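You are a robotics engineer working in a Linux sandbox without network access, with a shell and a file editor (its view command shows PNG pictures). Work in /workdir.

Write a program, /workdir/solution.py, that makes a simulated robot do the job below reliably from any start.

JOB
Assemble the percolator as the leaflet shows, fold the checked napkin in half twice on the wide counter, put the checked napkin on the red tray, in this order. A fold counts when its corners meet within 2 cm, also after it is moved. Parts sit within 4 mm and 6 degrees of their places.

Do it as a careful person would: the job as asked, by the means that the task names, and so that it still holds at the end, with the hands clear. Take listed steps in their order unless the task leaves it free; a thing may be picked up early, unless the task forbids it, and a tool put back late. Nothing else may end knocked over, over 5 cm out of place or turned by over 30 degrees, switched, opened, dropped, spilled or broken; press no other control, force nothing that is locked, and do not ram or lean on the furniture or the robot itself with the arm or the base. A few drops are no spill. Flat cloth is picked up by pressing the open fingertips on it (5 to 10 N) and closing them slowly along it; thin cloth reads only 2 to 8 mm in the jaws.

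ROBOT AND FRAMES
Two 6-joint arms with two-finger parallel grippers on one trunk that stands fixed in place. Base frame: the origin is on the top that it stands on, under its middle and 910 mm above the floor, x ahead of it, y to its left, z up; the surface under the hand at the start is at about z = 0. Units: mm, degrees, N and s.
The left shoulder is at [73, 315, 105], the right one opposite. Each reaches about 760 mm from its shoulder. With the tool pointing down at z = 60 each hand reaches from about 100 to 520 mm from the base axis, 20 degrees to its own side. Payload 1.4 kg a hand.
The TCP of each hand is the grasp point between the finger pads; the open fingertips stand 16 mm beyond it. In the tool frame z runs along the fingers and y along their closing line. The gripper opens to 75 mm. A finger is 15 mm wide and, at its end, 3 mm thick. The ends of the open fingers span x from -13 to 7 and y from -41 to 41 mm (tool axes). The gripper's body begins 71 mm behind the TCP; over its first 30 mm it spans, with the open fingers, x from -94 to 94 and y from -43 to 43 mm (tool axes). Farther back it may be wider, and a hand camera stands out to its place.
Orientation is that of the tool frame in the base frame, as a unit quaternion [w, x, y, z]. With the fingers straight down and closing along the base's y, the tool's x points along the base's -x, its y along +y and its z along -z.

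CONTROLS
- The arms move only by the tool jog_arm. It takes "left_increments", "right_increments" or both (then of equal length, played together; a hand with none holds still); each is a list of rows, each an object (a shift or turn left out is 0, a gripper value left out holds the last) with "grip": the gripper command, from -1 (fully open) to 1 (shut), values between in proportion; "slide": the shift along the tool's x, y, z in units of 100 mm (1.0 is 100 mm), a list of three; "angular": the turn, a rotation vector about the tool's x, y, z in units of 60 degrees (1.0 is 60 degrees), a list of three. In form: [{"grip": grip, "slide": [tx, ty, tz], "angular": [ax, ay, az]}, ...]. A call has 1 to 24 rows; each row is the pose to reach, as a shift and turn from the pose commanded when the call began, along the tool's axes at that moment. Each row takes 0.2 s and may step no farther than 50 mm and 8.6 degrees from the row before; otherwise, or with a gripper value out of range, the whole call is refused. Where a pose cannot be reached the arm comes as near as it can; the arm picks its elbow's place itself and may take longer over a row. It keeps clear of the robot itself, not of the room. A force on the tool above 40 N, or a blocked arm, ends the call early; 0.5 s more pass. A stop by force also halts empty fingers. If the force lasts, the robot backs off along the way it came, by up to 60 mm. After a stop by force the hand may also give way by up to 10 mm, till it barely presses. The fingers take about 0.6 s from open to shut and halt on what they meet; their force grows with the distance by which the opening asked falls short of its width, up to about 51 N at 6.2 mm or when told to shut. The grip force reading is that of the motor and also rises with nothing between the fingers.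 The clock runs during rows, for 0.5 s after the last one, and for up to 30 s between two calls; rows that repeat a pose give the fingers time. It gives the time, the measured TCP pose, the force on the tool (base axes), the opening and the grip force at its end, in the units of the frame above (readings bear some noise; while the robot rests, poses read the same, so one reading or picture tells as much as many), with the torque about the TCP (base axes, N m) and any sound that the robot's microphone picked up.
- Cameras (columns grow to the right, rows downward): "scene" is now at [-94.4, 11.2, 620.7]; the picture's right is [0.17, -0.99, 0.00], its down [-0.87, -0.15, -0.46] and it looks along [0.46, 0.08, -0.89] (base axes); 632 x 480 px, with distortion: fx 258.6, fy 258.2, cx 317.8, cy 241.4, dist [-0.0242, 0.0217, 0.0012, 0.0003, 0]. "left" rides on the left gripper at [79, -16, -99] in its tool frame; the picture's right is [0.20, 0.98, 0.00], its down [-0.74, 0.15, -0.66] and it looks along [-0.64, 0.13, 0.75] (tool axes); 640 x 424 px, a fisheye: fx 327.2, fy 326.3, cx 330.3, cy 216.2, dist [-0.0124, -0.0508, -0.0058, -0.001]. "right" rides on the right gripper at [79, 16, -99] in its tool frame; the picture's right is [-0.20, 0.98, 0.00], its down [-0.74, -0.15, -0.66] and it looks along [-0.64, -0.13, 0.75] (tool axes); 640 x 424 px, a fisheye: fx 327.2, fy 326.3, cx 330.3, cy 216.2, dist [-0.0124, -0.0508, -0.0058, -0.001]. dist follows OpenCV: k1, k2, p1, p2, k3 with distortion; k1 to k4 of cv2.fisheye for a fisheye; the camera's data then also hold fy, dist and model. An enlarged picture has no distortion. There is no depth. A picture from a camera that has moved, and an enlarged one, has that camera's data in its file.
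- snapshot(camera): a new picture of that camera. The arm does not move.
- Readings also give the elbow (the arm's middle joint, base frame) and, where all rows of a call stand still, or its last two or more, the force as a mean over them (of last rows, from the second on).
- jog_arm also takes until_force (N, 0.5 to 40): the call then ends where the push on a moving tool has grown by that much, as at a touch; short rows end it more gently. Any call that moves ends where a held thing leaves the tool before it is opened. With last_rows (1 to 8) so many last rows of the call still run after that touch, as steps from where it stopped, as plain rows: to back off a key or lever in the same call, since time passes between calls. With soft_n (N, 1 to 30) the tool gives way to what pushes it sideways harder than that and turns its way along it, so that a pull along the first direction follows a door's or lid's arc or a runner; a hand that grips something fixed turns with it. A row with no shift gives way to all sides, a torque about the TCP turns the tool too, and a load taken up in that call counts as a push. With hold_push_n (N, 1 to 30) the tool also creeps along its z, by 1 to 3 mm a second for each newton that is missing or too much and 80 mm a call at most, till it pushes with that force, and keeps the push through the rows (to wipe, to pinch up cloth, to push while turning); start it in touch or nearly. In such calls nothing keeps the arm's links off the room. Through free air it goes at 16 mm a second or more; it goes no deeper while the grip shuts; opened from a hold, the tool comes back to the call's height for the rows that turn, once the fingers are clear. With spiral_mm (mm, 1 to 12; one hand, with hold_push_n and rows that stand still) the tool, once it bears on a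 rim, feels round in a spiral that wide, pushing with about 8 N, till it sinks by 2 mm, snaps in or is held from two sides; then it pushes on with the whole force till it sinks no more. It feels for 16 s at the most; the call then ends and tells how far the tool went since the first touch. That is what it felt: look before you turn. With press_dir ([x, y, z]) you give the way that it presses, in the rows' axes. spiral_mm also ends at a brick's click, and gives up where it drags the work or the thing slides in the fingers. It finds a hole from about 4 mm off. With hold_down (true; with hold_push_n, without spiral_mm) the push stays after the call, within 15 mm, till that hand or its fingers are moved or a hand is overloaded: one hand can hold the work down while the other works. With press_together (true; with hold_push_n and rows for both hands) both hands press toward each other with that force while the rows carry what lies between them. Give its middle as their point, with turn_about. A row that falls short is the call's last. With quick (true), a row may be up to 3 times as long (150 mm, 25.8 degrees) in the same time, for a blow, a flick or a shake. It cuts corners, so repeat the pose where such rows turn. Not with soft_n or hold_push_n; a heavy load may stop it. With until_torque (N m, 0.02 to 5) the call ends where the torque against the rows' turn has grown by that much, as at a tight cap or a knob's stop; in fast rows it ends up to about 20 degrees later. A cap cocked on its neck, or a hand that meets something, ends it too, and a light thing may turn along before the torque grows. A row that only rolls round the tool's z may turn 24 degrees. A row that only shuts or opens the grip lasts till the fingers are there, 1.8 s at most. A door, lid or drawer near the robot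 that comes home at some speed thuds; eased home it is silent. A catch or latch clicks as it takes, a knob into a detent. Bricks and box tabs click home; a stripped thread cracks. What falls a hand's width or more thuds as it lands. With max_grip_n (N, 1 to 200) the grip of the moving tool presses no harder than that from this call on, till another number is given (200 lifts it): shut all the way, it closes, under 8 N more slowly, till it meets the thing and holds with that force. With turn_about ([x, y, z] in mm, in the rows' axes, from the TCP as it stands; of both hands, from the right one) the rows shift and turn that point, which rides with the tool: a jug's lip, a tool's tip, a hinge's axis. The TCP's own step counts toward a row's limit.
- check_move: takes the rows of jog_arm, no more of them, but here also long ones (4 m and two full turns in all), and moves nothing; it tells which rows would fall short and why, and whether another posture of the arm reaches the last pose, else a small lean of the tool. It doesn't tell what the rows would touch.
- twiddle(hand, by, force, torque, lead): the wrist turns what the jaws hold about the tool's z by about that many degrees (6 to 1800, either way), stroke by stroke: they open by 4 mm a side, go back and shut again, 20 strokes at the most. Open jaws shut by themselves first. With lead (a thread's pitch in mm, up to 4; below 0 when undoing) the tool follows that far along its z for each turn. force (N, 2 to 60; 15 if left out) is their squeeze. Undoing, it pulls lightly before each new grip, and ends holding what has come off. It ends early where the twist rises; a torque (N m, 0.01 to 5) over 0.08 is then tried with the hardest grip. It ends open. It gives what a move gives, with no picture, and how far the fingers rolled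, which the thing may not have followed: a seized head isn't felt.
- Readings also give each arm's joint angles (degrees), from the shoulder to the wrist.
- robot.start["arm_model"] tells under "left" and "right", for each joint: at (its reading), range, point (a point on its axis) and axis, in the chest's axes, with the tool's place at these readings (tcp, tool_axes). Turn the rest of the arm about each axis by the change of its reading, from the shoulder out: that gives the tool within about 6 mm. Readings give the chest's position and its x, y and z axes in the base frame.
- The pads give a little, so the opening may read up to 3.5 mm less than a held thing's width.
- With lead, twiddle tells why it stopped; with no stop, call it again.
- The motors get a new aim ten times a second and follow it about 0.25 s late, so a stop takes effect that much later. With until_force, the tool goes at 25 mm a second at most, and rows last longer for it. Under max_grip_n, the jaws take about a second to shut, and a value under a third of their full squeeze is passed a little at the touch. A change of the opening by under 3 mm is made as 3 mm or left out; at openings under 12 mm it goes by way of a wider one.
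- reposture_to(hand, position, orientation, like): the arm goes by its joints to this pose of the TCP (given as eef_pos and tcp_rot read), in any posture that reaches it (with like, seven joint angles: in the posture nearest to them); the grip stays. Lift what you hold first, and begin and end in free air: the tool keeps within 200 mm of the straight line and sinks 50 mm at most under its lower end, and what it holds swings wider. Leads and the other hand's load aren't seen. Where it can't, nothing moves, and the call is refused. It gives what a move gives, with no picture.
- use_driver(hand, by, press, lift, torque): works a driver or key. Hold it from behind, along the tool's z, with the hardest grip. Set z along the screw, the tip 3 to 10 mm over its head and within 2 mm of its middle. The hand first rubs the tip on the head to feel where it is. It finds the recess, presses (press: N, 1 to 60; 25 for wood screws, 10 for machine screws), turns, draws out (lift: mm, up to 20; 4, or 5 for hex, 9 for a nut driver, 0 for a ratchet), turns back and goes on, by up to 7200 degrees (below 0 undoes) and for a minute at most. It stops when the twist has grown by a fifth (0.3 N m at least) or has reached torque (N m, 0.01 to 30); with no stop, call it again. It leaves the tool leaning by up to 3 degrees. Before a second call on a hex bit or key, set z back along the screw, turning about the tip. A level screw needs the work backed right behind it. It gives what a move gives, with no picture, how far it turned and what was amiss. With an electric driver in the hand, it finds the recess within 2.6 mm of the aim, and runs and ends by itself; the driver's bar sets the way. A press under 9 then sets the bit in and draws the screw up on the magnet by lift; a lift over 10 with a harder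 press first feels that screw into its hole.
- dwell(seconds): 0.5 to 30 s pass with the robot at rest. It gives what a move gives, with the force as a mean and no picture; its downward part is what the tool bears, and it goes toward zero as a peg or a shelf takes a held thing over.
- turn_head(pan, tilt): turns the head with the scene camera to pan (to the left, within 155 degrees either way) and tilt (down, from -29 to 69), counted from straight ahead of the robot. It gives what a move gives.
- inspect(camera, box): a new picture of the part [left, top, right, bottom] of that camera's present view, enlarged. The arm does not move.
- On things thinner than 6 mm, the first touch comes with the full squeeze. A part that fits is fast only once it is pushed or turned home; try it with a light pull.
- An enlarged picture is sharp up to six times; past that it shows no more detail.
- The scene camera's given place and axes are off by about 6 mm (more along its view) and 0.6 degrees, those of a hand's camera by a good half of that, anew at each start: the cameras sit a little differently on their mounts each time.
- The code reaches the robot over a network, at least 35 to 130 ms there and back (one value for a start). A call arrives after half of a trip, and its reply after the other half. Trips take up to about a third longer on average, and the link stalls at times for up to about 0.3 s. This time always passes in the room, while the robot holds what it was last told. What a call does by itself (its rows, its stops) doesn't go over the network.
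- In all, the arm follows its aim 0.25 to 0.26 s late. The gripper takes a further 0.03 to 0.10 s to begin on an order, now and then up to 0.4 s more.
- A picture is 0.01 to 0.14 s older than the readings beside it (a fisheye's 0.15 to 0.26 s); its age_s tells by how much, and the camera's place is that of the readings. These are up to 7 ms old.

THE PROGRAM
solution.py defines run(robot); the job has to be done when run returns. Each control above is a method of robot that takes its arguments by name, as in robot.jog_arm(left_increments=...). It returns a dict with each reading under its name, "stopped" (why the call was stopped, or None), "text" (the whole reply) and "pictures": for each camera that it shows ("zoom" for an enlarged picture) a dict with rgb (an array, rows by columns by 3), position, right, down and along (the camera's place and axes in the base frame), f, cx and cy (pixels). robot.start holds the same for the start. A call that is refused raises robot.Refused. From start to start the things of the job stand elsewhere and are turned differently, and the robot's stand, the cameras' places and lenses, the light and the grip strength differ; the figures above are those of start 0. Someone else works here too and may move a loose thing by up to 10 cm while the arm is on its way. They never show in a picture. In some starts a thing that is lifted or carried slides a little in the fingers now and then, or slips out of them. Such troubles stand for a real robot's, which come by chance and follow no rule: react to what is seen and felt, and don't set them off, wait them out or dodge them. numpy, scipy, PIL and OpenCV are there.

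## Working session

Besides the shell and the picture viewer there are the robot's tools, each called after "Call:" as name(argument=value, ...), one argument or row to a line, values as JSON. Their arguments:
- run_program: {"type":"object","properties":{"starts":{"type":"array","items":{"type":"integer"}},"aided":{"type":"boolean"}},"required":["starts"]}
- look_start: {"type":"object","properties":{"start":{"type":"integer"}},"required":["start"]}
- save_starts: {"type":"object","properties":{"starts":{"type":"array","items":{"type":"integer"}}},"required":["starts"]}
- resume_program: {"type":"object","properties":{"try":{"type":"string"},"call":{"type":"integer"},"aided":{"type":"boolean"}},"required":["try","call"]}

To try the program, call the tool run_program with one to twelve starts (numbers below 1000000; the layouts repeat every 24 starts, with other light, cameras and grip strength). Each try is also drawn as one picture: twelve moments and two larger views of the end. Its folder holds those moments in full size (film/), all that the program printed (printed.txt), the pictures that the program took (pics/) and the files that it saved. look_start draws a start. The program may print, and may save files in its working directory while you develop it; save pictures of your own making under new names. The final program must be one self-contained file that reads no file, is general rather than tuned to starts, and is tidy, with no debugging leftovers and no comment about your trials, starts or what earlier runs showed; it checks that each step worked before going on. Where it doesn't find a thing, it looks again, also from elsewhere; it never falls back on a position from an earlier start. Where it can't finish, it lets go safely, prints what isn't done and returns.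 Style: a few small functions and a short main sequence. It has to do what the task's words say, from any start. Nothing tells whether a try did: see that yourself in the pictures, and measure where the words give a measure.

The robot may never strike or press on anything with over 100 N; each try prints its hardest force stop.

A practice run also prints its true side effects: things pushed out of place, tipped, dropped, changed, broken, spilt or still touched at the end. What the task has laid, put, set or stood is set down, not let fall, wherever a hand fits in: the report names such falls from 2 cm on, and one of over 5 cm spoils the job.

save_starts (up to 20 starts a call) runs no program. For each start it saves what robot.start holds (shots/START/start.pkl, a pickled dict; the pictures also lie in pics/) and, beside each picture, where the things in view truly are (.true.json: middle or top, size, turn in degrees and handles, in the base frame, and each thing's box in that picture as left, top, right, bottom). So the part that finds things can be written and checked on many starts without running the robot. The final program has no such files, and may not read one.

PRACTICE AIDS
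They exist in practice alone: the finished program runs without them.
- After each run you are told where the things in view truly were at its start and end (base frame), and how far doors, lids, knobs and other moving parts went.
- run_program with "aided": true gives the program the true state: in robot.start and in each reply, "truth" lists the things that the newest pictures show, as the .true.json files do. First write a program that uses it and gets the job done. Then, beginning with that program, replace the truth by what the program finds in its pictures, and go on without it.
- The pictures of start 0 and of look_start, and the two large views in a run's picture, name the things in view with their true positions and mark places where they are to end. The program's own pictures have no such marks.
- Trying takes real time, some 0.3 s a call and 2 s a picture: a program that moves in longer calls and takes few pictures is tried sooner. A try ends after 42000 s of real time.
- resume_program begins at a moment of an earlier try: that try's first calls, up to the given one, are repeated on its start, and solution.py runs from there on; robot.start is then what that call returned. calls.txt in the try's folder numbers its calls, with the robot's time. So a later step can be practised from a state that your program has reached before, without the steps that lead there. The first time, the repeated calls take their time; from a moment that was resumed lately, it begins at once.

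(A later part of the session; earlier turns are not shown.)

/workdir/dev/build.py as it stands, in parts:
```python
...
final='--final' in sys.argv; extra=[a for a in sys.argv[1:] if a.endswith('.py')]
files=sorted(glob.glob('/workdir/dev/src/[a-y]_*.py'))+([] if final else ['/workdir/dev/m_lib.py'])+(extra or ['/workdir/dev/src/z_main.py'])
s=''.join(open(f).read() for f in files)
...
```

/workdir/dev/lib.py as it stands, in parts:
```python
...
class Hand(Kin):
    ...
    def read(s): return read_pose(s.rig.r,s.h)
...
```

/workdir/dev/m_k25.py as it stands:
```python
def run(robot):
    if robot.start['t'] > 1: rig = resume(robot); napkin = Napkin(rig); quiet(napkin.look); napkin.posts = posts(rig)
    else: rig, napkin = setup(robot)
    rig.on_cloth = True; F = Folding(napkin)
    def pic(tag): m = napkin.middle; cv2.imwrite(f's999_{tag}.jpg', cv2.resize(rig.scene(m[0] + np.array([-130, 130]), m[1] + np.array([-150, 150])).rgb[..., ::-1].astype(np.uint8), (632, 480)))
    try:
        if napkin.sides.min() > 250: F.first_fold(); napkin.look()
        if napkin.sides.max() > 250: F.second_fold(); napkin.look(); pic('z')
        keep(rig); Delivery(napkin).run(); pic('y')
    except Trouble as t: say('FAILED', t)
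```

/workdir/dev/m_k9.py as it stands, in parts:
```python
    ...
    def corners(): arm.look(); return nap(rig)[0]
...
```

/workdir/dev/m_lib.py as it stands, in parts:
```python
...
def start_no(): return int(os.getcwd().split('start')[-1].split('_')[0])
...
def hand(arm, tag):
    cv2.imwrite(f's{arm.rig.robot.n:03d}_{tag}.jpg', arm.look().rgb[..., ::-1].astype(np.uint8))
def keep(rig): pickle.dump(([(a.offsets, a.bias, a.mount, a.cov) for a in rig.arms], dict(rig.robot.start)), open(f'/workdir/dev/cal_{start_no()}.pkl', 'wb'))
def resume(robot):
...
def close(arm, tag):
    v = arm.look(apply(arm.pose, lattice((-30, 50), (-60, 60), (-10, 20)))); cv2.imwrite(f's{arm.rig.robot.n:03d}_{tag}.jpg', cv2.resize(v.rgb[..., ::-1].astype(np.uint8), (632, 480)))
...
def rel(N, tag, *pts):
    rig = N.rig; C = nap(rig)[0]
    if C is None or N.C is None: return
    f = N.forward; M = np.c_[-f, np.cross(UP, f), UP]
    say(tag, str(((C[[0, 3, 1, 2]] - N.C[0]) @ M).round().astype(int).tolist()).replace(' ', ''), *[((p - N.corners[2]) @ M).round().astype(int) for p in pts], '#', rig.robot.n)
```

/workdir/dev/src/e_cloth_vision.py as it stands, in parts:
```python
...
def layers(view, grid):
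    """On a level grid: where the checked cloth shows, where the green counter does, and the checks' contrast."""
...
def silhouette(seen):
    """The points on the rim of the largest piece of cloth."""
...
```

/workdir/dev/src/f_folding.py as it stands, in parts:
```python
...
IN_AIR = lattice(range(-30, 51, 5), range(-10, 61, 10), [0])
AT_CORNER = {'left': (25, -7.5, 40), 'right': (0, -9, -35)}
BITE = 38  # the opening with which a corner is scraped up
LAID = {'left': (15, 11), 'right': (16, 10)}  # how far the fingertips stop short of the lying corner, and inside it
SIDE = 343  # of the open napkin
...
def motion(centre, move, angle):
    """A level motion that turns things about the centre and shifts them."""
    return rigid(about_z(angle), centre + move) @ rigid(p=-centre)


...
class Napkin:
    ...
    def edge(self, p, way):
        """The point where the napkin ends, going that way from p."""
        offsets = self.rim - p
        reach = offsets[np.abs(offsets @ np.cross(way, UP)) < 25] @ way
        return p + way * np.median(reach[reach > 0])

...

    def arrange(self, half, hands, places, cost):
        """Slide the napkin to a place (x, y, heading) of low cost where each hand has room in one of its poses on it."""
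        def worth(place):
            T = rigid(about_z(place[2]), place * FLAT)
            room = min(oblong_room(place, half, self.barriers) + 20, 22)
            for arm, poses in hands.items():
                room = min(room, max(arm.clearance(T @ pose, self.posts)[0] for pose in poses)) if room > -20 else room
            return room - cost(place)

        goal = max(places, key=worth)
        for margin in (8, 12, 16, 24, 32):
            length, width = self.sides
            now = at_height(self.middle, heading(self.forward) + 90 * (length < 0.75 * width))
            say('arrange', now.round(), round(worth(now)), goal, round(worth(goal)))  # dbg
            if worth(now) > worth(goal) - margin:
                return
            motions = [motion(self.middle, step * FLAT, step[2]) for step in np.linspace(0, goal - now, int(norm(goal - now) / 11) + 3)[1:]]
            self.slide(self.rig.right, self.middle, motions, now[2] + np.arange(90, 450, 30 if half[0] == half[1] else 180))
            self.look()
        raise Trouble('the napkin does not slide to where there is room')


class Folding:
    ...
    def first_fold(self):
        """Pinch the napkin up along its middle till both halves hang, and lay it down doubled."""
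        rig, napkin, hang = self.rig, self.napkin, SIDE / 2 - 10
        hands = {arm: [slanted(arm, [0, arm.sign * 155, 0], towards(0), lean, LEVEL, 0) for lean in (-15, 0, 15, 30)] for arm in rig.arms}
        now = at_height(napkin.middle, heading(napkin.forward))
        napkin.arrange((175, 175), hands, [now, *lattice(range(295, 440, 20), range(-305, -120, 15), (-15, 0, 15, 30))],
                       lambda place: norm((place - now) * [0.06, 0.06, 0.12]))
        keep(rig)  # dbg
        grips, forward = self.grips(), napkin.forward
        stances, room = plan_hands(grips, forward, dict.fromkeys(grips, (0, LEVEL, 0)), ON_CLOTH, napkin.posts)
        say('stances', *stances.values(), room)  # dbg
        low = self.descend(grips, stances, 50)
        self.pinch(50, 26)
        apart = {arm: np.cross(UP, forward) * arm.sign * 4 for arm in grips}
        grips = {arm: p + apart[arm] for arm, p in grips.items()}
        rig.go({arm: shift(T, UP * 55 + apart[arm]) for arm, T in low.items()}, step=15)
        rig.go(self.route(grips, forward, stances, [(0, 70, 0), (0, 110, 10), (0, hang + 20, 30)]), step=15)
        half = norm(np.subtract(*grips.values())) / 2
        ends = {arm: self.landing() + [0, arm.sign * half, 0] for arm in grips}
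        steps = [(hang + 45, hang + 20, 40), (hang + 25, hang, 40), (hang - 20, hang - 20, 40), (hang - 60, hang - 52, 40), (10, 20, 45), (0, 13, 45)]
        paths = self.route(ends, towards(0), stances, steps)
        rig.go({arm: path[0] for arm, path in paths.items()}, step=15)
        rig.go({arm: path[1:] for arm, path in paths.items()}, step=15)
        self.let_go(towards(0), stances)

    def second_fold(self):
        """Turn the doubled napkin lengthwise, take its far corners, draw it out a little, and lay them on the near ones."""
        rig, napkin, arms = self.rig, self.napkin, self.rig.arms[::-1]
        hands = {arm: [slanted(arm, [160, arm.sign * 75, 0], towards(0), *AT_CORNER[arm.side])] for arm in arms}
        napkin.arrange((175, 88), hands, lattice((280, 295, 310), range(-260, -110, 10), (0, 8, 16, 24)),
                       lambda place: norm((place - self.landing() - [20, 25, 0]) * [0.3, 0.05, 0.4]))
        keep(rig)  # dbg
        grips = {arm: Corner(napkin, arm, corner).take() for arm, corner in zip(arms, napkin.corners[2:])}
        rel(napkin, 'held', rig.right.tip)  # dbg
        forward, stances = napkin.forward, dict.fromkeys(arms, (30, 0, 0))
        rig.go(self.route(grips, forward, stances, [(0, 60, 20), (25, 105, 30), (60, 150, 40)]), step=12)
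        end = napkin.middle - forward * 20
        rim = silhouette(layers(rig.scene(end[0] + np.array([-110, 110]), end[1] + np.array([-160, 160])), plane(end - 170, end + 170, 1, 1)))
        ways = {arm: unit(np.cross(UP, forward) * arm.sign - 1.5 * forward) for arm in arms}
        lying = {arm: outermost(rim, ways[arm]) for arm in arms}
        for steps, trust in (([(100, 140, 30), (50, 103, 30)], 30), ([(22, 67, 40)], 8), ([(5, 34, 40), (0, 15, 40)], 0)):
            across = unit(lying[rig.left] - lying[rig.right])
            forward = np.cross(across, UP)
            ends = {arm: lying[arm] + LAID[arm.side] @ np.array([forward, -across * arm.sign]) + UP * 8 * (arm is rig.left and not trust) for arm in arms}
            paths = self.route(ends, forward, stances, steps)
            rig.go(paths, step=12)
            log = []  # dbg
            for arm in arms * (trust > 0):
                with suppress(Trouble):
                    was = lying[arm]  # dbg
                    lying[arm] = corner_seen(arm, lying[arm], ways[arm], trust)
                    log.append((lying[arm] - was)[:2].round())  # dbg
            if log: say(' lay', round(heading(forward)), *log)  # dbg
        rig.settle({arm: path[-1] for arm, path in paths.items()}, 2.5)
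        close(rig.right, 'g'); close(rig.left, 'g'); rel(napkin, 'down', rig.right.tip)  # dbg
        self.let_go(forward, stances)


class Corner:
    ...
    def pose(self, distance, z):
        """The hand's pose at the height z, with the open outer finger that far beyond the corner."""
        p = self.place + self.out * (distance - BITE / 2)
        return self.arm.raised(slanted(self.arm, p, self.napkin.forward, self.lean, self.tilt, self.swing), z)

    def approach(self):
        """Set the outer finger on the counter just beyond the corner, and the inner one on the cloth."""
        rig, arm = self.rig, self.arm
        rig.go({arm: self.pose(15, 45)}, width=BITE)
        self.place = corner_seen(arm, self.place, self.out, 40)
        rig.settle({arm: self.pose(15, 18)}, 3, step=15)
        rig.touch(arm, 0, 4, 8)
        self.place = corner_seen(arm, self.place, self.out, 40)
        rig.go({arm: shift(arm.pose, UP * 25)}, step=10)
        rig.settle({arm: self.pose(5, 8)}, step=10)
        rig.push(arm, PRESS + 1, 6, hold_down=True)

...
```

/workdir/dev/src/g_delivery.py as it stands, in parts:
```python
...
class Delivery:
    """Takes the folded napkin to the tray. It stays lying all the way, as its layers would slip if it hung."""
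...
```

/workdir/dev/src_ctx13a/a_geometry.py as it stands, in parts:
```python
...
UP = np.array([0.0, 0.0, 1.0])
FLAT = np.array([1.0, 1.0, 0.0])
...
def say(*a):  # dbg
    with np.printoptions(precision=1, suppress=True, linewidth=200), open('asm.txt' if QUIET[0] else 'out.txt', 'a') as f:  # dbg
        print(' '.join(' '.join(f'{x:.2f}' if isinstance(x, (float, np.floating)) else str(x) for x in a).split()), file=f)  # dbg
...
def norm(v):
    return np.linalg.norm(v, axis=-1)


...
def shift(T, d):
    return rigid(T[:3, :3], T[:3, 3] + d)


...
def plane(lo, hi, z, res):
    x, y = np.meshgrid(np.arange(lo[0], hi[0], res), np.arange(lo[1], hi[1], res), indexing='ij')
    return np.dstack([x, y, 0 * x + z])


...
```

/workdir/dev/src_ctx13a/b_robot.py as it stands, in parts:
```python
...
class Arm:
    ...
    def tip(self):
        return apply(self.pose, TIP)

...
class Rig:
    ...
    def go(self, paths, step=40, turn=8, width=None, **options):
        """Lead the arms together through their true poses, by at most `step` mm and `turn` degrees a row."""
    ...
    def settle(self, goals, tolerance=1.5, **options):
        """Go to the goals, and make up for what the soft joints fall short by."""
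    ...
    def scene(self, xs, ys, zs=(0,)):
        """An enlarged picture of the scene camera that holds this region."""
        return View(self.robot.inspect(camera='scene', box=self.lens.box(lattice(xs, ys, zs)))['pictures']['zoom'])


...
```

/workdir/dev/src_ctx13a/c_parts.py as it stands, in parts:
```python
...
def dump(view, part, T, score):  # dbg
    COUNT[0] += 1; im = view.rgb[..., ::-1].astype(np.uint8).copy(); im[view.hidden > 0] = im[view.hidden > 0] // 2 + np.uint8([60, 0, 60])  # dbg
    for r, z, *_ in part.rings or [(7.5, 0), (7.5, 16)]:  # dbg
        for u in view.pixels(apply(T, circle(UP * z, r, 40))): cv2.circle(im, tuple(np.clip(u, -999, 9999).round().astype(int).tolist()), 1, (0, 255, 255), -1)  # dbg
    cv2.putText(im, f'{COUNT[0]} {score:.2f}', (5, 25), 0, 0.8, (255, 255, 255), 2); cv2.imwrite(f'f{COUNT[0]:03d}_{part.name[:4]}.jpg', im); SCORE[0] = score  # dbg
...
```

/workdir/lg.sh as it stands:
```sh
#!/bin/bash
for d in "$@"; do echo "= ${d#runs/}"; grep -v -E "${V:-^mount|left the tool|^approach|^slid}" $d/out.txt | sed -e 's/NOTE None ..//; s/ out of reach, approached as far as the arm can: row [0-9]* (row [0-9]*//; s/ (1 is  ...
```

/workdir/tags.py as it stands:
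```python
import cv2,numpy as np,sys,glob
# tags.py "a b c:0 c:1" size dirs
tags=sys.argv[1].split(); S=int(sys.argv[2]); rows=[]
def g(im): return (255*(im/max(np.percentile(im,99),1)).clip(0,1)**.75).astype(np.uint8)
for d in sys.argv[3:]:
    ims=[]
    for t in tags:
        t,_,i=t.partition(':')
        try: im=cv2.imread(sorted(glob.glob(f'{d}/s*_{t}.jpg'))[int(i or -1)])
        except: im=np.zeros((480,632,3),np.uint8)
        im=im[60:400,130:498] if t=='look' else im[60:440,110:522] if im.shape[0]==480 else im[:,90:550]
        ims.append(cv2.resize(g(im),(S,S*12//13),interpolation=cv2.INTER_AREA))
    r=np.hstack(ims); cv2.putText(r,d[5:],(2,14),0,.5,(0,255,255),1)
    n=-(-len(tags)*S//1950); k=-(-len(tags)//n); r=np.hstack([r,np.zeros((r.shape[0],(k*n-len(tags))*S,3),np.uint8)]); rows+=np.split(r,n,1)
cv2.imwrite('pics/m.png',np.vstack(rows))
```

View /workdir/pics/m.png

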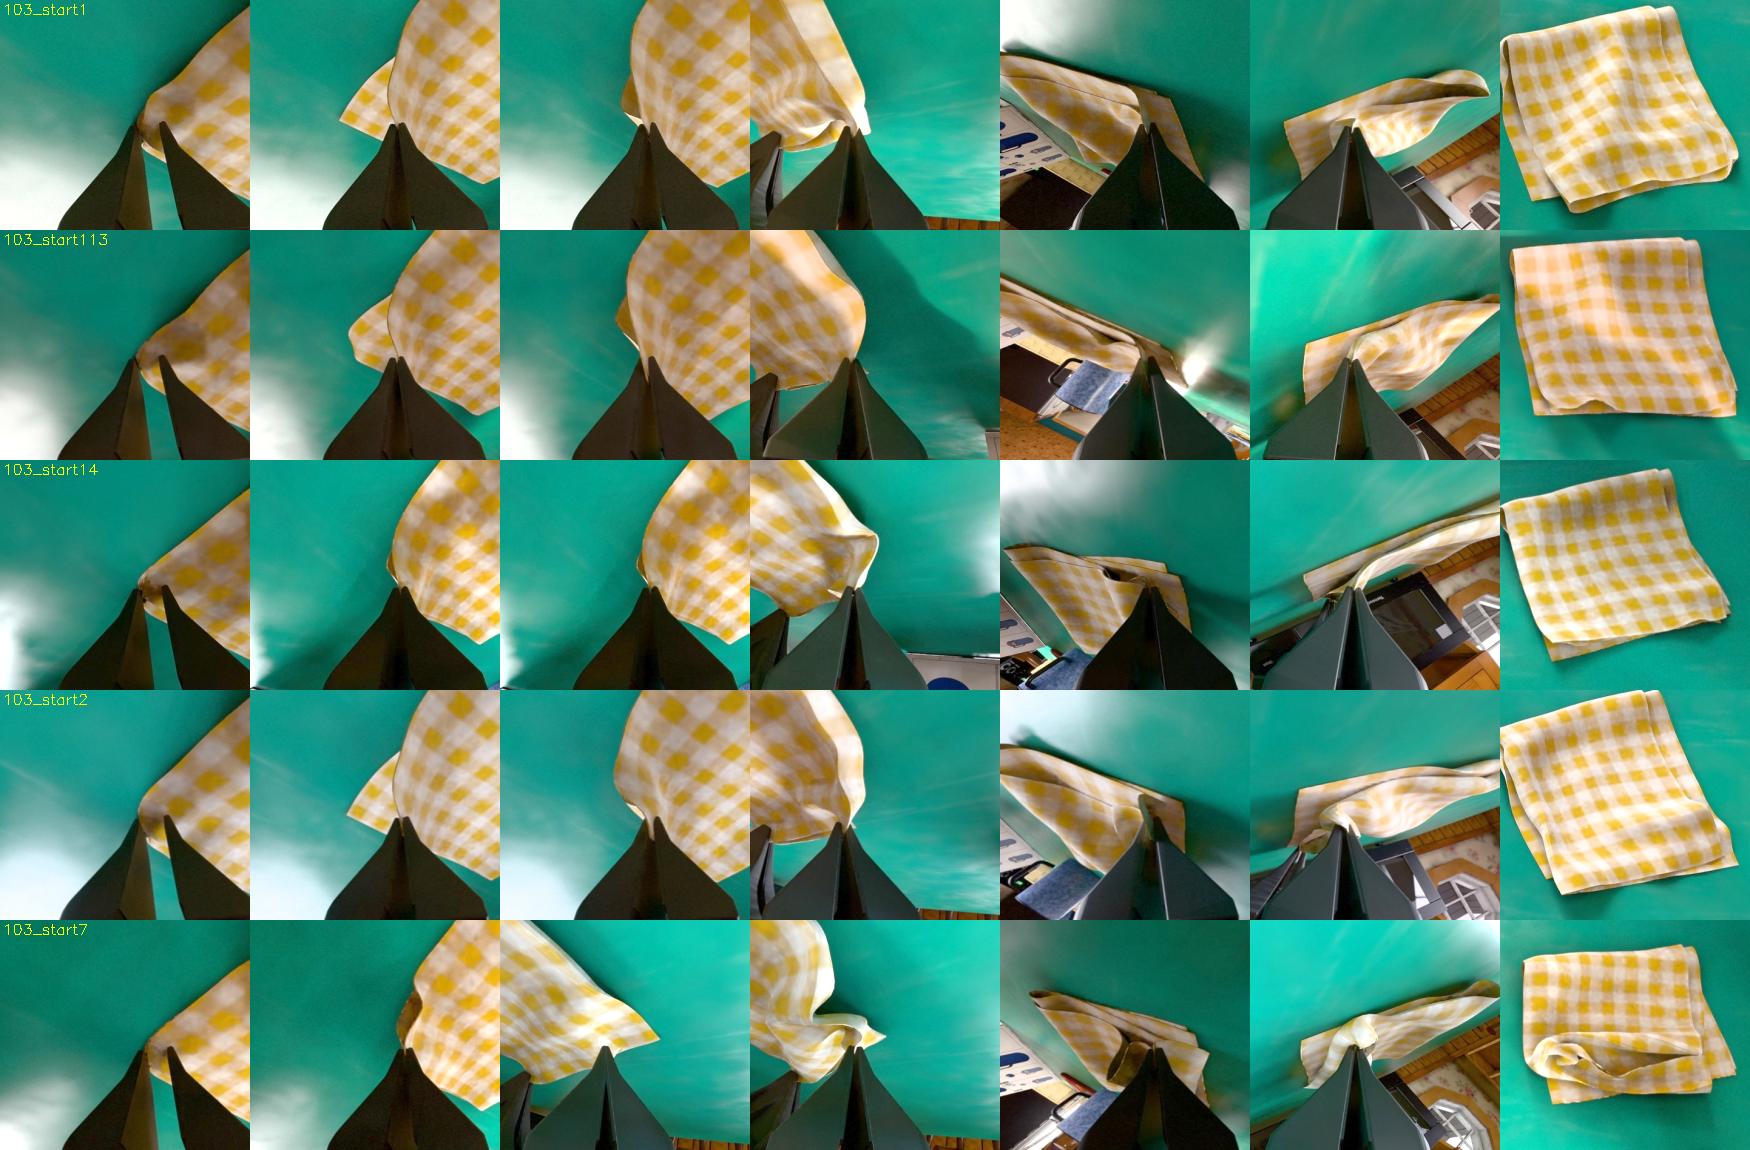

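```bash
cd /workdir && python3 - <<'EOF'
p='dev/src/f_folding.py'; s=open(p).read()
s=s.replace("'right': (0, -9, -35)}","'right': (0, -7.5, -35)}").replace("{'left': (15, 11), 'right': (16, 10)}","{'left': (28, 13), 'right': (28, 13)}")
s=s.replace('''            motions = [motion(self.middle, step * FLAT, step[2]) for step in np.linspace(0, goal - now, int(norm(goal - now) / 11) + 3)[1:]]
''','''            change = goal - now + UP * twist * np.clip((goal - now)[2] / 3, -1, 1)
            motions = [motion(self.middle, step * FLAT, step[2]) for step in np.linspace(0, change, int(norm(change) / 11) + 3)[1:]]
''').replace("def arrange(self, half, hands, places, cost):","def arrange(self, half, twist, hands, places, cost):")
s=s.replace("arrange((175, 175), hands","arrange((175, 175), 14, hands").replace("arrange((175, 88), hands","arrange((175, 88), 5, hands")
s=s.replace("for lean in (-15, 0, 15, 30)] for arm in rig.arms}","for lean in (-15, 0, 10, 20)] for arm in rig.arms}")
s=s.replace("say('arrange', now.round(), round(worth(now)), goal, round(worth(goal)))","say('arr', *now.round().astype(int), round(worth(now)), '>', *goal.astype(int), round(worth(goal)))")
s=s.replace('''        for steps, trust in (([(100''','''        say('D', *[round((a.tip - lying[a]) @ forward) for a in arms], 'L', *norm(napkin.corners[2:] - napkin.corners[1::-1]).round().astype(int), 'off', *[round((FIRST[a.side] - c) @ forward) for a, c in zip(arms, napkin.corners[2:])], 'z', *[round(a.tip[2]) for a in arms])  # dbg
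        for steps, trust in (([(100''')
s=s.replace('''        close(rig.right, 'g'); close(rig.left, 'g'); rel(''','''        lengths(napkin, lying, forward); hand(rig.right, 'g'); hand(rig.left, 'g'); rel(''')
s=s.replace('''        rig.go({arm: shift(arm.pose, UP * 25)}, step=10)
        rig.settle({arm: self.pose(5, 8)}''','''        FIRST.setdefault(arm.side, self.place)  # dbg
        rig.go({arm: shift(arm.pose, UP * 25)}, step=10)
        rig.settle({arm: self.pose(5, 8)}''')
s=s.replace("rel(napkin, 'held', rig.right.tip)  # dbg","rel(napkin, 'held', rig.right.tip); keep(rig, 'held', napkin.corners, napkin.C, napkin.posts, FIRST)  # dbg")
open(p,'w').write(s)
p='dev/m_lib.py'; s=open(p).read()
s=s.replace('''def keep(rig): pickle.dump(([(a.offsets, a.bias, a.mount, a.cov) for a in rig.arms], dict(rig.robot.start)), open(f'/workdir/dev/cal_{start_no()}.pkl', 'wb'))''','''def keep(rig, *more):
    pickle.dump(([(a.offsets, a.bias, a.mount, a.cov) for a in rig.arms], dict(rig.robot.start)), open(f'/workdir/dev/cal_{start_no()}.pkl', 'wb'))
    if more: pickle.dump(more[1:], open(f'/workdir/dev/{more[0]}_{start_no()}.pkl', 'wb'))''')
s+='''FIRST = {}
def lengths(N, lying, f):
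    rig = N.rig; m = np.mean(list(lying.values()), 0) + f * 85; v = rig.scene(m[0] + np.array([-130, 130]), m[1] + np.array([-150, 150]))
    cv2.imwrite(f's{rig.robot.n:03d}_l.jpg', cv2.resize(v.rgb[..., ::-1].astype(np.uint8), (632, 480))); pickle.dump((v, [p for p in lying.values()], f), open(f'low{rig.robot.n}.pkl', 'wb'))
    N.rim = silhouette(layers(v, plane(m - 150, m + 150, 1, 1))); left = np.cross(UP, f)
    say('len', *[round((N.edge(m + left * a.sign * 50, f) - p) @ f) for a, p in lying.items()], round((N.edge(m, f) - N.edge(m, -f)) @ f))
'''
open(p,'w').write(s)
s=open('dev/m_k25.py').read().replace("keep(rig); Delivery(napkin).run(); pic('y')","keep(rig)"); open('dev/m_k26.py','w').write(s)
EOF
python3 dev/build.py dev/m_k26.py; cat > lg2.sh <<'EOF'
#!/bin/bash
V='^mount|left the tool|^approach|^touch|^lane|^slid|gaps z|^level|^pinch|^cal'"$X" ./lg.sh "$@" | sed -E 's/\.([] ])/\1/g; s/\[ /[/g'
EOF
chmod +x lg2.sh
```

```text
1549 lines
```

Call:
run_program(
  starts=[0,2,7,8,23],
  aided=true,
)

```text
start 0: the program ran to its end; ended at 260 s after 195 calls; force stops 0; side effects: none; picture: runs/104_start0/film.png
truly, at the start (base frame, mm): percolator middle [365.0, 108.0, 58.0], turned 176.0 degrees; pump stem middle [224.0, 380.0, 56.0], turned 122.0 degrees; coil spring middle [305.0, 354.0, 12.0], turned 122.0 degrees; coffee strainer middle [285.0, 269.0, 22.0], turned 122.0 degrees; spreader disc middle [397.0, 338.0, 10.0], turned 122.0 degrees; percolator lid middle [326.0, 440.0, 24.0], turned 122.0 degrees; checked napkin middle [422.0, -206.0, 0.0], its own corners [[238.0, -36.0, 1.0], [255.0, -379.0, 1.0], [597.0, -368.0, 1.0], [579.0, -26.0, 1.0]], 100% lying open; wide counter top [400.0, 70.0, 0.0], turned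 -90.0 degrees; red tray top [307.0, 360.0, 4.0], turned 122.0 degrees; red tray middle [307.0, 360.0, 6.0], turned 122.0 degrees; microwave door middle [481.0, -493.0, 144.0], turned to 0.0 degrees (shut 0.0, open 100.0); microwave time dial middle [236.0, -468.0, 149.0], turned to 0.0 degrees (shut 0.0, open 330.0); microwave stop button middle [258.0, -477.0, 47.0], slid to -0.0 (shut 0.0, open 2.0); microwave start button middle [214.0, -477.0, 47.0], slid to -0.0 (shut 0.0, open 2.0); orange t-shirt middle [195.0, 794.0, 2.0], its own corners (two of the hem, then the upper outer ends) [[362.0, 1025.0, 2.0], [29.0, 1025.0, 2.0], [-57.0, 679.0, 3.0], [447.0, 679.0, 3.0]], the middle of its top edge [195.0, 591.0, 2.0], 100% lying open; microwave turntable middle [472.0, -663.0, 49.0], turned to 0.0 degrees (shut 0.0, open 90.0)
truly, at the end (base frame, mm): percolator middle [365.0, 108.0, 58.0], turned 176.0 degrees; pump stem middle [224.0, 380.0, 56.0], turned 122.0 degrees; coil spring middle [305.0, 354.0, 12.0], turned 122.0 degrees; coffee strainer middle [285.0, 269.0, 22.0], turned 122.0 degrees; spreader disc middle [397.0, 338.0, 10.0], turned 122.0 degrees; percolator lid middle [326.0, 440.0, 24.0], turned 122.0 degrees; checked napkin middle [301.0, -183.0, 2.0], its own corners [[491.0, -233.0, 1.0], [149.0, -265.0, 1.0], [124.0, -264.0, 1.0], [456.0, -262.0, 1.0]], 55% lying open; wide counter top [400.0, 70.0, 0.0], turned -90.0 degrees; red tray top [307.0, 360.0, 4.0], turned 122.0 degrees; microwave door middle [481.0, -493.0, 144.0], turned to 0.0 degrees (shut 0.0, open 100.0); microwave stop button middle [258.0, -477.0, 47.0], slid to -0.0 (shut 0.0, open 2.0); microwave time dial middle [236.0, -468.0, 149.0], turned to 0.0 degrees (shut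 0.0, open 330.0); microwave start button middle [214.0, -477.0, 47.0], slid to -0.0 (shut 0.0, open 2.0); red tray middle [307.0, 360.0, 6.0], turned 122.0 degrees; microwave turntable middle [472.0, -663.0, 49.0], turned to 0.0 degrees (shut 0.0, open 90.0)
truly, parts that move: microwave door turns from 0 (shut) to 100 (open) degrees: 0 at the start, 0 to 0 on the way, 0 at the end; microwave time dial turns from 0 (shut) to 330 (open) degrees: 0 at the start, 0 to 0 on the way, 0 at the end; microwave stop button slides from 0 (shut) to 2 (open) mm: -0 at the start, -0 to -0 on the way, -0 at the end; microwave start button slides from 0 (shut) to 2 (open) mm: -0 at the start, -0 to -0 on the way, -0 at the end; microwave turntable turns from 0 (shut) to 90 (open) degrees: 0 at the start, 0 to 0 on the way, 0 at the end; toaster cancel button slides from 0 (shut) to 2 (open) mm: -0 at the start, -0 to -0 on the way, -0 at the end; toaster browning dial turns from 0 (shut) to 250 (open) degrees: 100 at the start, 100 to 100 on the way, 100 at the end; toaster lever slides from 0 (shut) to 76 (open) mm: -0 at the start, -0 to -0 on the way, -0 at the end

start 2: the program ran to its end; ended at 363 s after 296 calls; force stops 0; side effects: gingham napkin is still touched; picture: runs/104_start2/film.png
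truly, at the start (base frame, mm): percolator middle [431.0, 58.0, 58.0], turned 157.0 degrees; pump stem middle [255.0, 235.0, 56.0], turned 179.0 degrees; coil spring middle [320.0, 289.0, 12.0], turned 179.0 degrees; coffee strainer middle [381.0, 226.0, 22.0], turned 179.0 degrees; spreader disc middle [383.0, 358.0, 10.0], turned 179.0 degrees; percolator lid middle [259.0, 353.0, 24.0], turned 179.0 degrees; checked napkin middle [412.0, -269.0, 0.0], its own corners [[240.0, -87.0, 1.0], [234.0, -430.0, 1.0], [575.0, -442.0, 1.0], [582.0, -100.0, 1.0]], 100% lying open; wide counter top [400.0, 20.0, 0.0], turned -90.0 degrees; red tray top [316.0, 294.0, 4.0], turned 179.0 degrees; red tray middle [316.0, 294.0, 6.0], turned 179.0 degrees; microwave door middle [481.0, -543.0, 144.0], turned to 0.0 degrees (shut 0.0, open 100.0); microwave time dial middle [236.0, -518.0, 149.0], turned to 0.0 degrees (shut 0.0, open 330.0); microwave stop button middle [258.0, -527.0, 47.0], slid to -0.0 (shut 0.0, open 2.0); microwave start button middle [214.0, -527.0, 47.0], slid to -0.0 (shut 0.0, open 2.0); percolator leaflet middle [741.0, 104.0, 133.0], turned -89.0 degrees; splint basket middle [630.0, 630.0, 43.0], turned -180.0 degrees
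truly, at the end (base frame, mm): percolator middle [431.0, 58.0, 58.0], turned 157.0 degrees; pump stem middle [255.0, 235.0, 56.0], turned 179.0 degrees; coil spring middle [320.0, 289.0, 12.0], turned 179.0 degrees; coffee strainer middle [381.0, 226.0, 22.0], turned 179.0 degrees; spreader disc middle [383.0, 358.0, 10.0], turned 179.0 degrees; percolator lid middle [259.0, 353.0, 24.0], turned 179.0 degrees; checked napkin middle [316.0, -217.0, 3.0], its own corners [[435.0, -276.0, 26.0], [149.0, -284.0, 1.0], [141.0, -279.0, 2.0], [431.0, -288.0, 25.0]], 49% lying open; wide counter top [400.0, 20.0, 0.0], turned -90.0 degrees; red tray top [316.0, 294.0, 4.0], turned 179.0 degrees; microwave door middle [481.0, -543.0, 144.0], turned to 0.0 degrees (shut 0.0, open 100.0); microwave stop button middle [258.0, -527.0, 47.0], slid to -0.0 (shut 0.0, open 2.0); microwave start button middle [214.0, -527.0, 47.0], slid to -0.0 (shut 0.0, open 2.0); microwave time dial middle [236.0, -518.0, 149.0], turned to 0.0 degrees (shut 0.0, open 330.0); percolator leaflet middle [741.0, 104.0, 133.0], turned -89.0 degrees; microwave turntable middle [472.0, -713.0, 49.0], turned to 0.0 degrees (shut 0.0, open 90.0)
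truly, parts that move: microwave door turns from 0 (shut) to 100 (open) degrees: 0 at the start, 0 to 0 on the way, 0 at the end; microwave time dial turns from 0 (shut) to 330 (open) degrees: 0 at the start, 0 to 0 on the way, 0 at the end; microwave stop button slides from 0 (shut) to 2 (open) mm: -0 at the start, -0 to -0 on the way, -0 at the end; microwave start button slides from 0 (shut) to 2 (open) mm: -0 at the start, -0 to -0 on the way, -0 at the end; microwave turntable turns from 0 (shut) to 90 (open) degrees: 0 at the start, 0 to 0 on the way, 0 at the end; toaster cancel button slides from 0 (shut) to 2 (open) mm: -0 at the start, -0 to -0 on the way, -0 at the end; toaster browning dial turns from 0 (shut) to 250 (open) degrees: 100 at the start, 100 to 100 on the way, 100 at the end

start 7: the program crashed; ended at 351 s after 278 calls; force stops 0; side effects: gingham napkin is still touched; picture: runs/104_start7/film.png
truly, at the start (base frame, mm): percolator middle [326.0, 106.0, 58.0], turned -173.0 degrees; pump stem middle [414.0, 278.0, 56.0], turned -81.0 degrees; coil spring middle [348.0, 333.0, 12.0], turned -81.0 degrees; coffee strainer middle [400.0, 404.0, 22.0], turned -81.0 degrees; spreader disc middle [270.0, 384.0, 10.0], turned -81.0 degrees; percolator lid middle [297.0, 262.0, 24.0], turned -81.0 degrees; checked napkin middle [375.0, -177.0, 0.0], its own corners [[173.0, -30.0, 1.0], [229.0, -368.0, 1.0], [568.0, -318.0, 1.0], [511.0, 20.0, 1.0]], 100% lying open; wide counter top [400.0, 70.0, 0.0], turned -90.0 degrees; red tray top [345.0, 328.0, 4.0], turned -81.0 degrees; red tray middle [345.0, 328.0, 6.0], turned -81.0 degrees; microwave door middle [481.0, -493.0, 144.0], turned to 0.0 degrees (shut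 0.0, open 100.0); microwave time dial middle [236.0, -468.0, 149.0], turned to 0.0 degrees (shut 0.0, open 330.0); microwave stop button middle [258.0, -477.0, 47.0], slid to -0.0 (shut 0.0, open 2.0); percolator leaflet middle [659.0, 262.0, 133.0], turned -88.0 degrees; microwave start button middle [214.0, -477.0, 47.0], slid to -0.0 (shut 0.0, open 2.0); microwave turntable middle [472.0, -663.0, 49.0], turned to 0.0 degrees (shut 0.0, open 90.0)
truly, at the end (base frame, mm): percolator middle [326.0, 106.0, 58.0], turned -173.0 degrees; pump stem middle [414.0, 278.0, 56.0], turned -81.0 degrees; percolator lid middle [297.0, 262.0, 24.0], turned -81.0 degrees; checked napkin middle [329.0, -146.0, 9.0], its own corners [[290.0, -224.0, 20.0], [288.0, -253.0, 1.0], [274.0, -250.0, 1.0], [294.0, -237.0, 19.0]], 27% lying open; wide counter top [400.0, 70.0, 0.0], turned -90.0 degrees; microwave stop button middle [258.0, -477.0, 47.0], slid to -0.0 (shut 0.0, open 2.0); microwave start button middle [214.0, -477.0, 47.0], slid to -0.0 (shut 0.0, open 2.0); microwave time dial middle [236.0, -468.0, 149.0], turned to 0.0 degrees (shut 0.0, open 330.0); microwave door middle [481.0, -493.0, 144.0], turned to 0.0 degrees (shut 0.0, open 100.0); red tray middle [345.0, 328.0, 6.0], turned -81.0 degrees
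truly, parts that move: microwave door turns from 0 (shut) to 100 (open) degrees: 0 at the start, 0 to 0 on the way, 0 at the end; microwave time dial turns from 0 (shut) to 330 (open) degrees: 0 at the start, 0 to 0 on the way, 0 at the end; microwave stop button slides from 0 (shut) to 2 (open) mm: -0 at the start, -0 to -0 on the way, -0 at the end; microwave start button slides from 0 (shut) to 2 (open) mm: -0 at the start, -0 to -0 on the way, -0 at the end; microwave turntable turns from 0 (shut) to 90 (open) degrees: 0 at the start, 0 to 0 on the way, 0 at the end; toaster cancel button slides from 0 (shut) to 2 (open) mm: -0 at the start, -0 to -0 on the way, -0 at the end; toaster browning dial turns from 0 (shut) to 250 (open) degrees: 100 at the start, 100 to 100 on the way, 100 at the end
Traceback (most recent call last):
  File "solution.py", line 1547, in run
    if napkin.sides.max() > 250: F.second_fold(); napkin.look(); pic('z')
                                 ~~~~~~~~~~~~~^^
  File "solution.py", line 1284, in second_fold
    lengths(napkin, lying, forward); hand(rig.right, 'g'); hand(rig.left, 'g'); rel(napkin, 'down', rig.right.tip)  # dbg
    ~~~~~~~^^^^^^^^^^^^^^^^^^^^^^^^
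  File "solution.py", line 1537, in lengths
    cv2.imwrite(f's{rig.robot.n:03d}_l.jpg', cv2.resize(v.rgb[..., ::-1].astype(np.uint8), (632, 480))); pickle.dump((v, [p for p in lying.values()], f), open(f'low{rig.robot.n}.pkl', 'wb'))
                                                                                                         ~~~~~~~~~~~^^^^^^^^^^^^^^^^^^^^^^^^^^^^^^^^^^^^^^^^^^^^^^^^^^^^^^^^^^^^^^^^^^^^^^^^^^
_pickle.PicklingError: Can't pickle <class '<run_path>.View'>: import of module '<run_path>' failed

start 8: the program crashed; ended at 268 s after 207 calls; force stops 0; side effects: gingham napkin is still touched; picture: runs/104_start8/film.png
truly, at the start (base frame, mm): percolator middle [333.0, 38.0, 58.0], turned 175.0 degrees; pump stem middle [242.0, 242.0, 56.0], turned 173.0 degrees; coil spring middle [312.0, 290.0, 12.0], turned 173.0 degrees; coffee strainer middle [366.0, 221.0, 22.0], turned 173.0 degrees; spreader disc middle [382.0, 352.0, 10.0], turned 173.0 degrees; percolator lid middle [258.0, 359.0, 24.0], turned 173.0 degrees; checked napkin middle [330.0, -194.0, 0.0], its own corners [[121.0, -56.0, 1.0], [193.0, -391.0, 1.0], [529.0, -326.0, 1.0], [457.0, 9.0, 1.0]], 100% lying open; wide counter top [350.0, 20.0, 0.0], turned -90.0 degrees; red tray top [309.0, 294.0, 4.0], turned 173.0 degrees; red tray middle [309.0, 294.0, 6.0], turned 173.0 degrees; microwave door middle [431.0, -543.0, 144.0], turned to 0.0 degrees (shut 0.0, open 100.0); microwave stop button middle [208.0, -527.0, 47.0], slid to -0.0 (shut 0.0, open 2.0); microwave time dial middle [186.0, -518.0, 149.0], turned to 0.0 degrees (shut 0.0, open 330.0); percolator leaflet middle [671.0, 124.0, 133.0], turned -88.0 degrees; microwave start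 button middle [164.0, -527.0, 47.0], slid to -0.0 (shut 0.0, open 2.0); splint basket middle [580.0, 630.0, 43.0], turned -180.0 degrees
truly, at the end (base frame, mm): percolator middle [333.0, 38.0, 58.0], turned 175.0 degrees; pump stem middle [242.0, 242.0, 56.0], turned 173.0 degrees; percolator lid middle [258.0, 359.0, 24.0], turned 173.0 degrees; checked napkin middle [328.0, -222.0, 6.0], its own corners [[282.0, -306.0, 13.0], [261.0, -326.0, 1.0], [274.0, -319.0, 2.0], [308.0, -155.0, 1.0]], 26% lying open; microwave stop button middle [208.0, -527.0, 47.0], slid to -0.0 (shut 0.0, open 2.0); microwave start button middle [164.0, -527.0, 47.0], slid to -0.0 (shut 0.0, open 2.0); microwave time dial middle [186.0, -518.0, 149.0], turned to 0.0 degrees (shut 0.0, open 330.0); microwave door middle [431.0, -543.0, 144.0], turned to 0.0 degrees (shut 0.0, open 100.0); microwave turntable middle [422.0, -713.0, 49.0], turned to 0.0 degrees (shut 0.0, open 90.0)
truly, parts that move: microwave door turns from 0 (shut) to 100 (open) degrees: 0 at the start, 0 to 0 on the way, 0 at the end; microwave stop button slides from 0 (shut) to 2 (open) mm: -0 at the start, -0 to -0 on the way, -0 at the end; microwave time dial turns from 0 (shut) to 330 (open) degrees: 0 at the start, 0 to 0 on the way, 0 at the end; microwave start button slides from 0 (shut) to 2 (open) mm: -0 at the start, -0 to -0 on the way, -0 at the end; microwave turntable turns from 0 (shut) to 90 (open) degrees: 0 at the start, 0 to 0 on the way, 0 at the end; toaster browning dial turns from 0 (shut) to 250 (open) degrees: 100 at the start, 100 to 100 on the way, 100 at the end; back bar stool seat turns from -90 (shut) to 90 (open) degrees: 0 at the start, 0 to 0 on the way, 0 at the end
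Traceback (most recent call last):
  File "solution.py", line 1547, in run
    if napkin.sides.max() > 250: F.second_fold(); napkin.look(); pic('z')
                                 ~~~~~~~~~~~~~^^
  File "solution.py", line 1284, in second_fold
    lengths(napkin, lying, forward); hand(rig.right, 'g'); hand(rig.left, 'g'); rel(napkin, 'down', rig.right.tip)  # dbg
    ~~~~~~~^^^^^^^^^^^^^^^^^^^^^^^^
  File "solution.py", line 1537, in lengths
    cv2.imwrite(f's{rig.robot.n:03d}_l.jpg', cv2.resize(v.rgb[..., ::-1].astype(np.uint8), (632, 480))); pickle.dump((v, [p for p in lying.values()], f), open(f'low{rig.robot.n}.pkl', 'wb'))
                                                                                                         ~~~~~~~~~~~^^^^^^^^^^^^^^^^^^^^^^^^^^^^^^^^^^^^^^^^^^^^^^^^^^^^^^^^^^^^^^^^^^^^^^^^^^
_pickle.PicklingError: Can't pickle <class '<run_path>.View'>: import of module '<run_path>' failed

start 23: the program crashed; ended at 300 s after 217 calls; force stops 0; side effects: gingham napkin is still touched; picture: runs/104_start23/film.png
truly, at the start (base frame, mm): percolator middle [350.0, 80.0, 58.0], turned 179.0 degrees; pump stem middle [251.0, 299.0, 56.0], turned 170.0 degrees; coil spring middle [323.0, 344.0, 12.0], turned 170.0 degrees; coffee strainer middle [374.0, 272.0, 22.0], turned 170.0 degrees; spreader disc middle [396.0, 403.0, 10.0], turned 170.0 degrees; percolator lid middle [272.0, 415.0, 24.0], turned 170.0 degrees; checked napkin middle [400.0, -146.0, 0.0], its own corners [[220.0, 28.0, 1.0], [229.0, -316.0, 1.0], [571.0, -312.0, 1.0], [562.0, 31.0, 1.0]], 100% lying open; wide counter top [400.0, 70.0, 0.0], turned -90.0 degrees; red tray top [320.0, 348.0, 4.0], turned 170.0 degrees; red tray middle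 [320.0, 348.0, 6.0], turned 170.0 degrees; microwave door middle [481.0, -493.0, 144.0], turned to 0.0 degrees (shut 0.0, open 100.0); microwave time dial middle [236.0, -468.0, 149.0], turned to 0.0 degrees (shut 0.0, open 330.0); microwave stop button middle [258.0, -477.0, 47.0], slid to -0.0 (shut 0.0, open 2.0); microwave start button middle [214.0, -477.0, 47.0], slid to -0.0 (shut 0.0, open 2.0); percolator leaflet middle [717.0, 97.0, 133.0], turned -101.0 degrees; microwave turntable middle [472.0, -663.0, 49.0], turned to 0.0 degrees (shut 0.0, open 90.0)
truly, at the end (base frame, mm): percolator middle [350.0, 80.0, 58.0], turned 179.0 degrees; spreader disc middle [396.0, 403.0, 10.0], turned 170.0 degrees; percolator lid middle [272.0, 415.0, 24.0], turned 170.0 degrees; checked napkin middle [309.0, -186.0, 9.0], its own corners [[313.0, -189.0, 5.0], [302.0, -290.0, 1.0], [268.0, -299.0, 1.0], [280.0, -271.0, 25.0]], 26% lying open; wide counter top [400.0, 70.0, 0.0], turned -90.0 degrees; microwave stop button middle [258.0, -477.0, 47.0], slid to -0.0 (shut 0.0, open 2.0); microwave start button middle [214.0, -477.0, 47.0], slid to -0.0 (shut 0.0, open 2.0); microwave time dial middle [236.0, -468.0, 149.0], turned to 0.0 degrees (shut 0.0, open 330.0); microwave door middle [481.0, -493.0, 144.0], turned to 0.0 degrees (shut 0.0, open 100.0); microwave turntable middle [472.0, -663.0, 49.0], turned to 0.0 degrees (shut 0.0, open 90.0)
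truly, parts that move: microwave door turns from 0 (shut) to 100 (open) degrees: 0 at the start, 0 to 0 on the way, 0 at the end; microwave time dial turns from 0 (shut) to 330 (open) degrees: 0 at the start, 0 to 0 on the way, 0 at the end; microwave stop button slides from 0 (shut) to 2 (open) mm: -0 at the start, -0 to -0 on the way, -0 at the end; microwave start button slides from 0 (shut) to 2 (open) mm: -0 at the start, -0 to -0 on the way, -0 at the end; microwave turntable turns from 0 (shut) to 90 (open) degrees: 0 at the start, 0 to 0 on the way, 0 at the end; toaster cancel button slides from 0 (shut) to 2 (open) mm: -0 at the start, -0 to -0 on the way, -0 at the end; toaster browning dial turns from 0 (shut) to 250 (open) degrees: 100 at the start, 100 to 100 on the way, 100 at the end
Traceback (most recent call last):
  File "solution.py", line 1547, in run
    if napkin.sides.max() > 250: F.second_fold(); napkin.look(); pic('z')
                                 ~~~~~~~~~~~~~^^
  File "solution.py", line 1284, in second_fold
    lengths(napkin, lying, forward); hand(rig.right, 'g'); hand(rig.left, 'g'); rel(napkin, 'down', rig.right.tip)  # dbg
    ~~~~~~~^^^^^^^^^^^^^^^^^^^^^^^^
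  File "solution.py", line 1537, in lengths
    cv2.imwrite(f's{rig.robot.n:03d}_l.jpg', cv2.resize(v.rgb[..., ::-1].astype(np.uint8), (632, 480))); pickle.dump((v, [p for p in lying.values()], f), open(f'low{rig.robot.n}.pkl', 'wb'))
                                                                                                         ~~~~~~~~~~~^^^^^^^^^^^^^^^^^^^^^^^^^^^^^^^^^^^^^^^^^^^^^^^^^^^^^^^^^^^^^^^^^^^^^^^^^^
_pickle.PicklingError: Can't pickle <class '<run_path>.View'>: import of module '<run_path>' failed
```

```bash
cd /workdir && ./lg2.sh runs/104*; python3 tags.py "b:0 c:-2 c:-1 g:0 g:1 l z" 250 runs/104*
```

```text
= 104_start0
arr 413 -190 2 -7 > 415 -170 -15 20
arr 411 -169 -11 2 > 415 -170 -15 20
arr 405 -169 -14 8 > 415 -170 -15 20
stances [10 -1 0] [-10 -1 0] 9.65
look [356 -187] -1 [166 336] gaps 42 25 [[0,-25],[35,-24]] z 16 # 117
arr 356 -187 89 -18 > 295 -170 0 21
look [295 -169] 1 [329 173] gaps 46 25 [[-25,1],[-25,-39]] z 18 # 168
arr 295 -169 1 21 > 295 -170 0 21
scrape [7, -2, 7, -2, 20] 1.60 3 [[-34,-73,50],[12,-15,14]]
FAILED the napkin is not where it was seen
= 104_start2
arr 414 -266 -2 -27 > 395 -245 15 19
arr 392 -258 5 5 > 395 -245 15 19
arr 397 -243 19 19 > 395 -245 15 19
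stances [5 -1 0] [-10 -1 0] 14.20
look [353 -232] 3 [166 343] gaps 10 10 [[-4,-9],[-3,-9]] z 18 # 126
arr 353 -232 93 -35 > 295 -220 0 22
look [294 -221] 1 [342 162] gaps 12 10 [[-9,4],[-12,0]] z 17 # 162
arr 294 -221 1 21 > 295 -220 0 22
scrape [6, -2, 7, -2, 18] 0.40 11 [[4,-44,55],[13,3,10]]
scrape [6, -2, 9, -2, 20] 2.00 36 [[3,1,9],[14,2,4]]
scrape [2, -7, 4, -6, 2] 0.00 6
scrape [4, -7, 5, -5, 2] 0.00 -2
scrape [5, -5, 4, -4, 9] 0.00 -10
scrape [2, -3, 6, -4, 17] 0.00 -1
FAILED the fingers do not catch the corner
= 104_start23
arr 403 -138 0 -11 > 415 -170 -15 19
arr 408 -161 -6 -9 > 415 -170 -15 19
arr 410 -168 -13 15 > 415 -170 -15 19
stances [30 -1 0] [-5 -1 0] 13.81
look [352 -203] -2 [154 338] gaps 51 32 [[-6,-31],[44,-25]] z 29 # 104
arr 352 -203 88 -17 > 295 -200 0 21
look [289 -199] 1 [339 159] gaps 58 31 [[-31,3],[-25,-52]] z 23 # 155
arr 289 -199 1 20 > 295 -200 0 21
scrape [7, -1, 4, -3, 22] 1.50 50 [[-51,-46,56],[4,1,0]]
scrape [6, -3, 4, -5, 28] 1.50 30
held [[7,14,0],[53,-42,34],[335,-64,0],[366,-61,0]] [26 20 20] # 204
D 225 251 L 339 339 off 0 5 z 149 146
lay 8 [10 -6] [-16 -10]
lay 17 [1 -1] [-2 -1]
= 104_start7
arr 387 -161 9 -20 > 375 -170 30 19
arr 377 -179 18 -8 > 375 -170 30 19
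arr 372 -173 27 18 > 375 -170 30 19
stances [0 -1 0] [0 -1 0] 22.07
look [347 -176] 2 [159 336] gaps 15 15 [[-8,-13],[-4,-14]] z 18 # 122
arr 347 -176 92 -18 > 295 -160 0 22
look [292 -156] 4 [337 159] gaps 16 15 [[-13,8],[-16,0]] z 18 # 164
arr 292 -156 4 9 > 295 -160 0 22
look [293 -159] -2 [337 161] gaps 16 15 [[-13,8],[-16,1]] z 18 # 190
arr 293 -159 -2 21 > 295 -160 0 22
scrape [5, -2, 8, -3, 22] 1.50 49 [[19,-1,14],[30,-1,8]]
left hand: the arm can't take that pose from this posture; short by 4.0 mm and 0.0 degrees)"]
scrape [4, -3, 3, -5, 26] 0.80 31
scrape [5, -2, 6, -5, 34] 1.90 35
held [[26,21,25],[29,9,25],[341,-5,0],[353,3,0]] [26 25 21] # 265
D 229 211 L 343 331 off 1 5 z 150 147
lay 1 [12 1] [-16 -6]
lay 11 [4 -1]
= 104_start8
arr 337 -183 13 -16 > 295 -215 15 19
arr 297 -219 21 19 > 295 -215 15 19
stances [5 -1 0] [-15 -1 0] 19.79
look [355 -246] 1 [178 343] gaps 50 16 [[-4,15],[-48,14]] z 16 # 105
arr 355 -246 91 -19 > 295 -250 8 19
look [299 -249] 12 [329 179] gaps 44 16 [[15,4],[12,43]] z 16 # 147
arr 299 -249 12 17 > 295 -250 8 19
scrape [7, -2, 6, -2, 18] 1.60 60 [[6,7,11],[-37,-3,3]]
scrape [3, -6, 3, -7, 13] 1.60 41
held [[27,16,25],[-7,49,46],[330,13,0],[316,16,1]] [28 19 21] # 195
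D 247 231 L 319 338 off -3 3 z 145 150
lay 7 [4 2] [-7 -2]
lay 11 [1 2] [1 -1]
```

```bash
cd /workdir && sed -i 's/; pickle.dump((v, \[p for p in lying.values()\], f), open(f.low{rig.robot.n}.pkl., .wb.))//' dev/m_lib.py; for d in runs/104* runs/103_start23; do echo $d; sed -n '/^stances/,/^pinch/p' $d/out.txt | tail -n +2 | cut -c1-120; done; python3 tags.py "o:0 o:1" 300 runs/104_start{0,23,8,2} runs/103_start23; python3 - <<'EOF'
import cv2,numpy as np
m=cv2.imread('/workdir/pics/m.png'); r=np.split(m,5); r=[np.vstack(np.split(x,2,1)) for x in r]; cv2.imwrite('/workdir/pics/m.png',np.hstack(r))
EOF
```

```text
runs/104_start0
mount right [-3. -1.7 1.7] 0.66
touch left -3.35
touch right -1.57
level [0 -18 -18 0] [-14 0 11 0]
pinch 1.80 2.20
runs/104_start2
mount right [-1.1 0.7 -3.4] 0.28
touch left -0.30
touch right 0.84
level [16 23 12 18 -13 0 -12 0] [9 0 27 0]
pinch 2.00 2.00
runs/104_start23
mount right [ 3.1 0.6 -2.3] 0.18
touch left 0.67
touch right 0.31
level [-22 -20 -11 -18 0 -12 -11 0] [-16 28 11 0 11 12 -13 0]
pinch 1.50 1.90
runs/104_start7
mount right [-1.8 2.5 2. ] 0.11
touch left -0.01
touch right -0.66
level [19 21 0 0] [0 21 12 -9 0]
pinch 1.90 1.90
runs/104_start8
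mount right [-0.1 -1.6 2.3] 0.40
touch left 3.19
touch right 1.75
level [25 10 12 -10 -11 0 0] [26 0 0]
pinch 2.00 2.00
runs/103_start23
mount right [ 2.6 -0.3 -1.9] 0.06
touch left 0.56
touch right 0.43
level [-26 -21 -13 -13 0 -10 -9 -8 0] [-10 0 12 15 -13 -14 14 12 -10 0]
pinch 1.90 2.30
```

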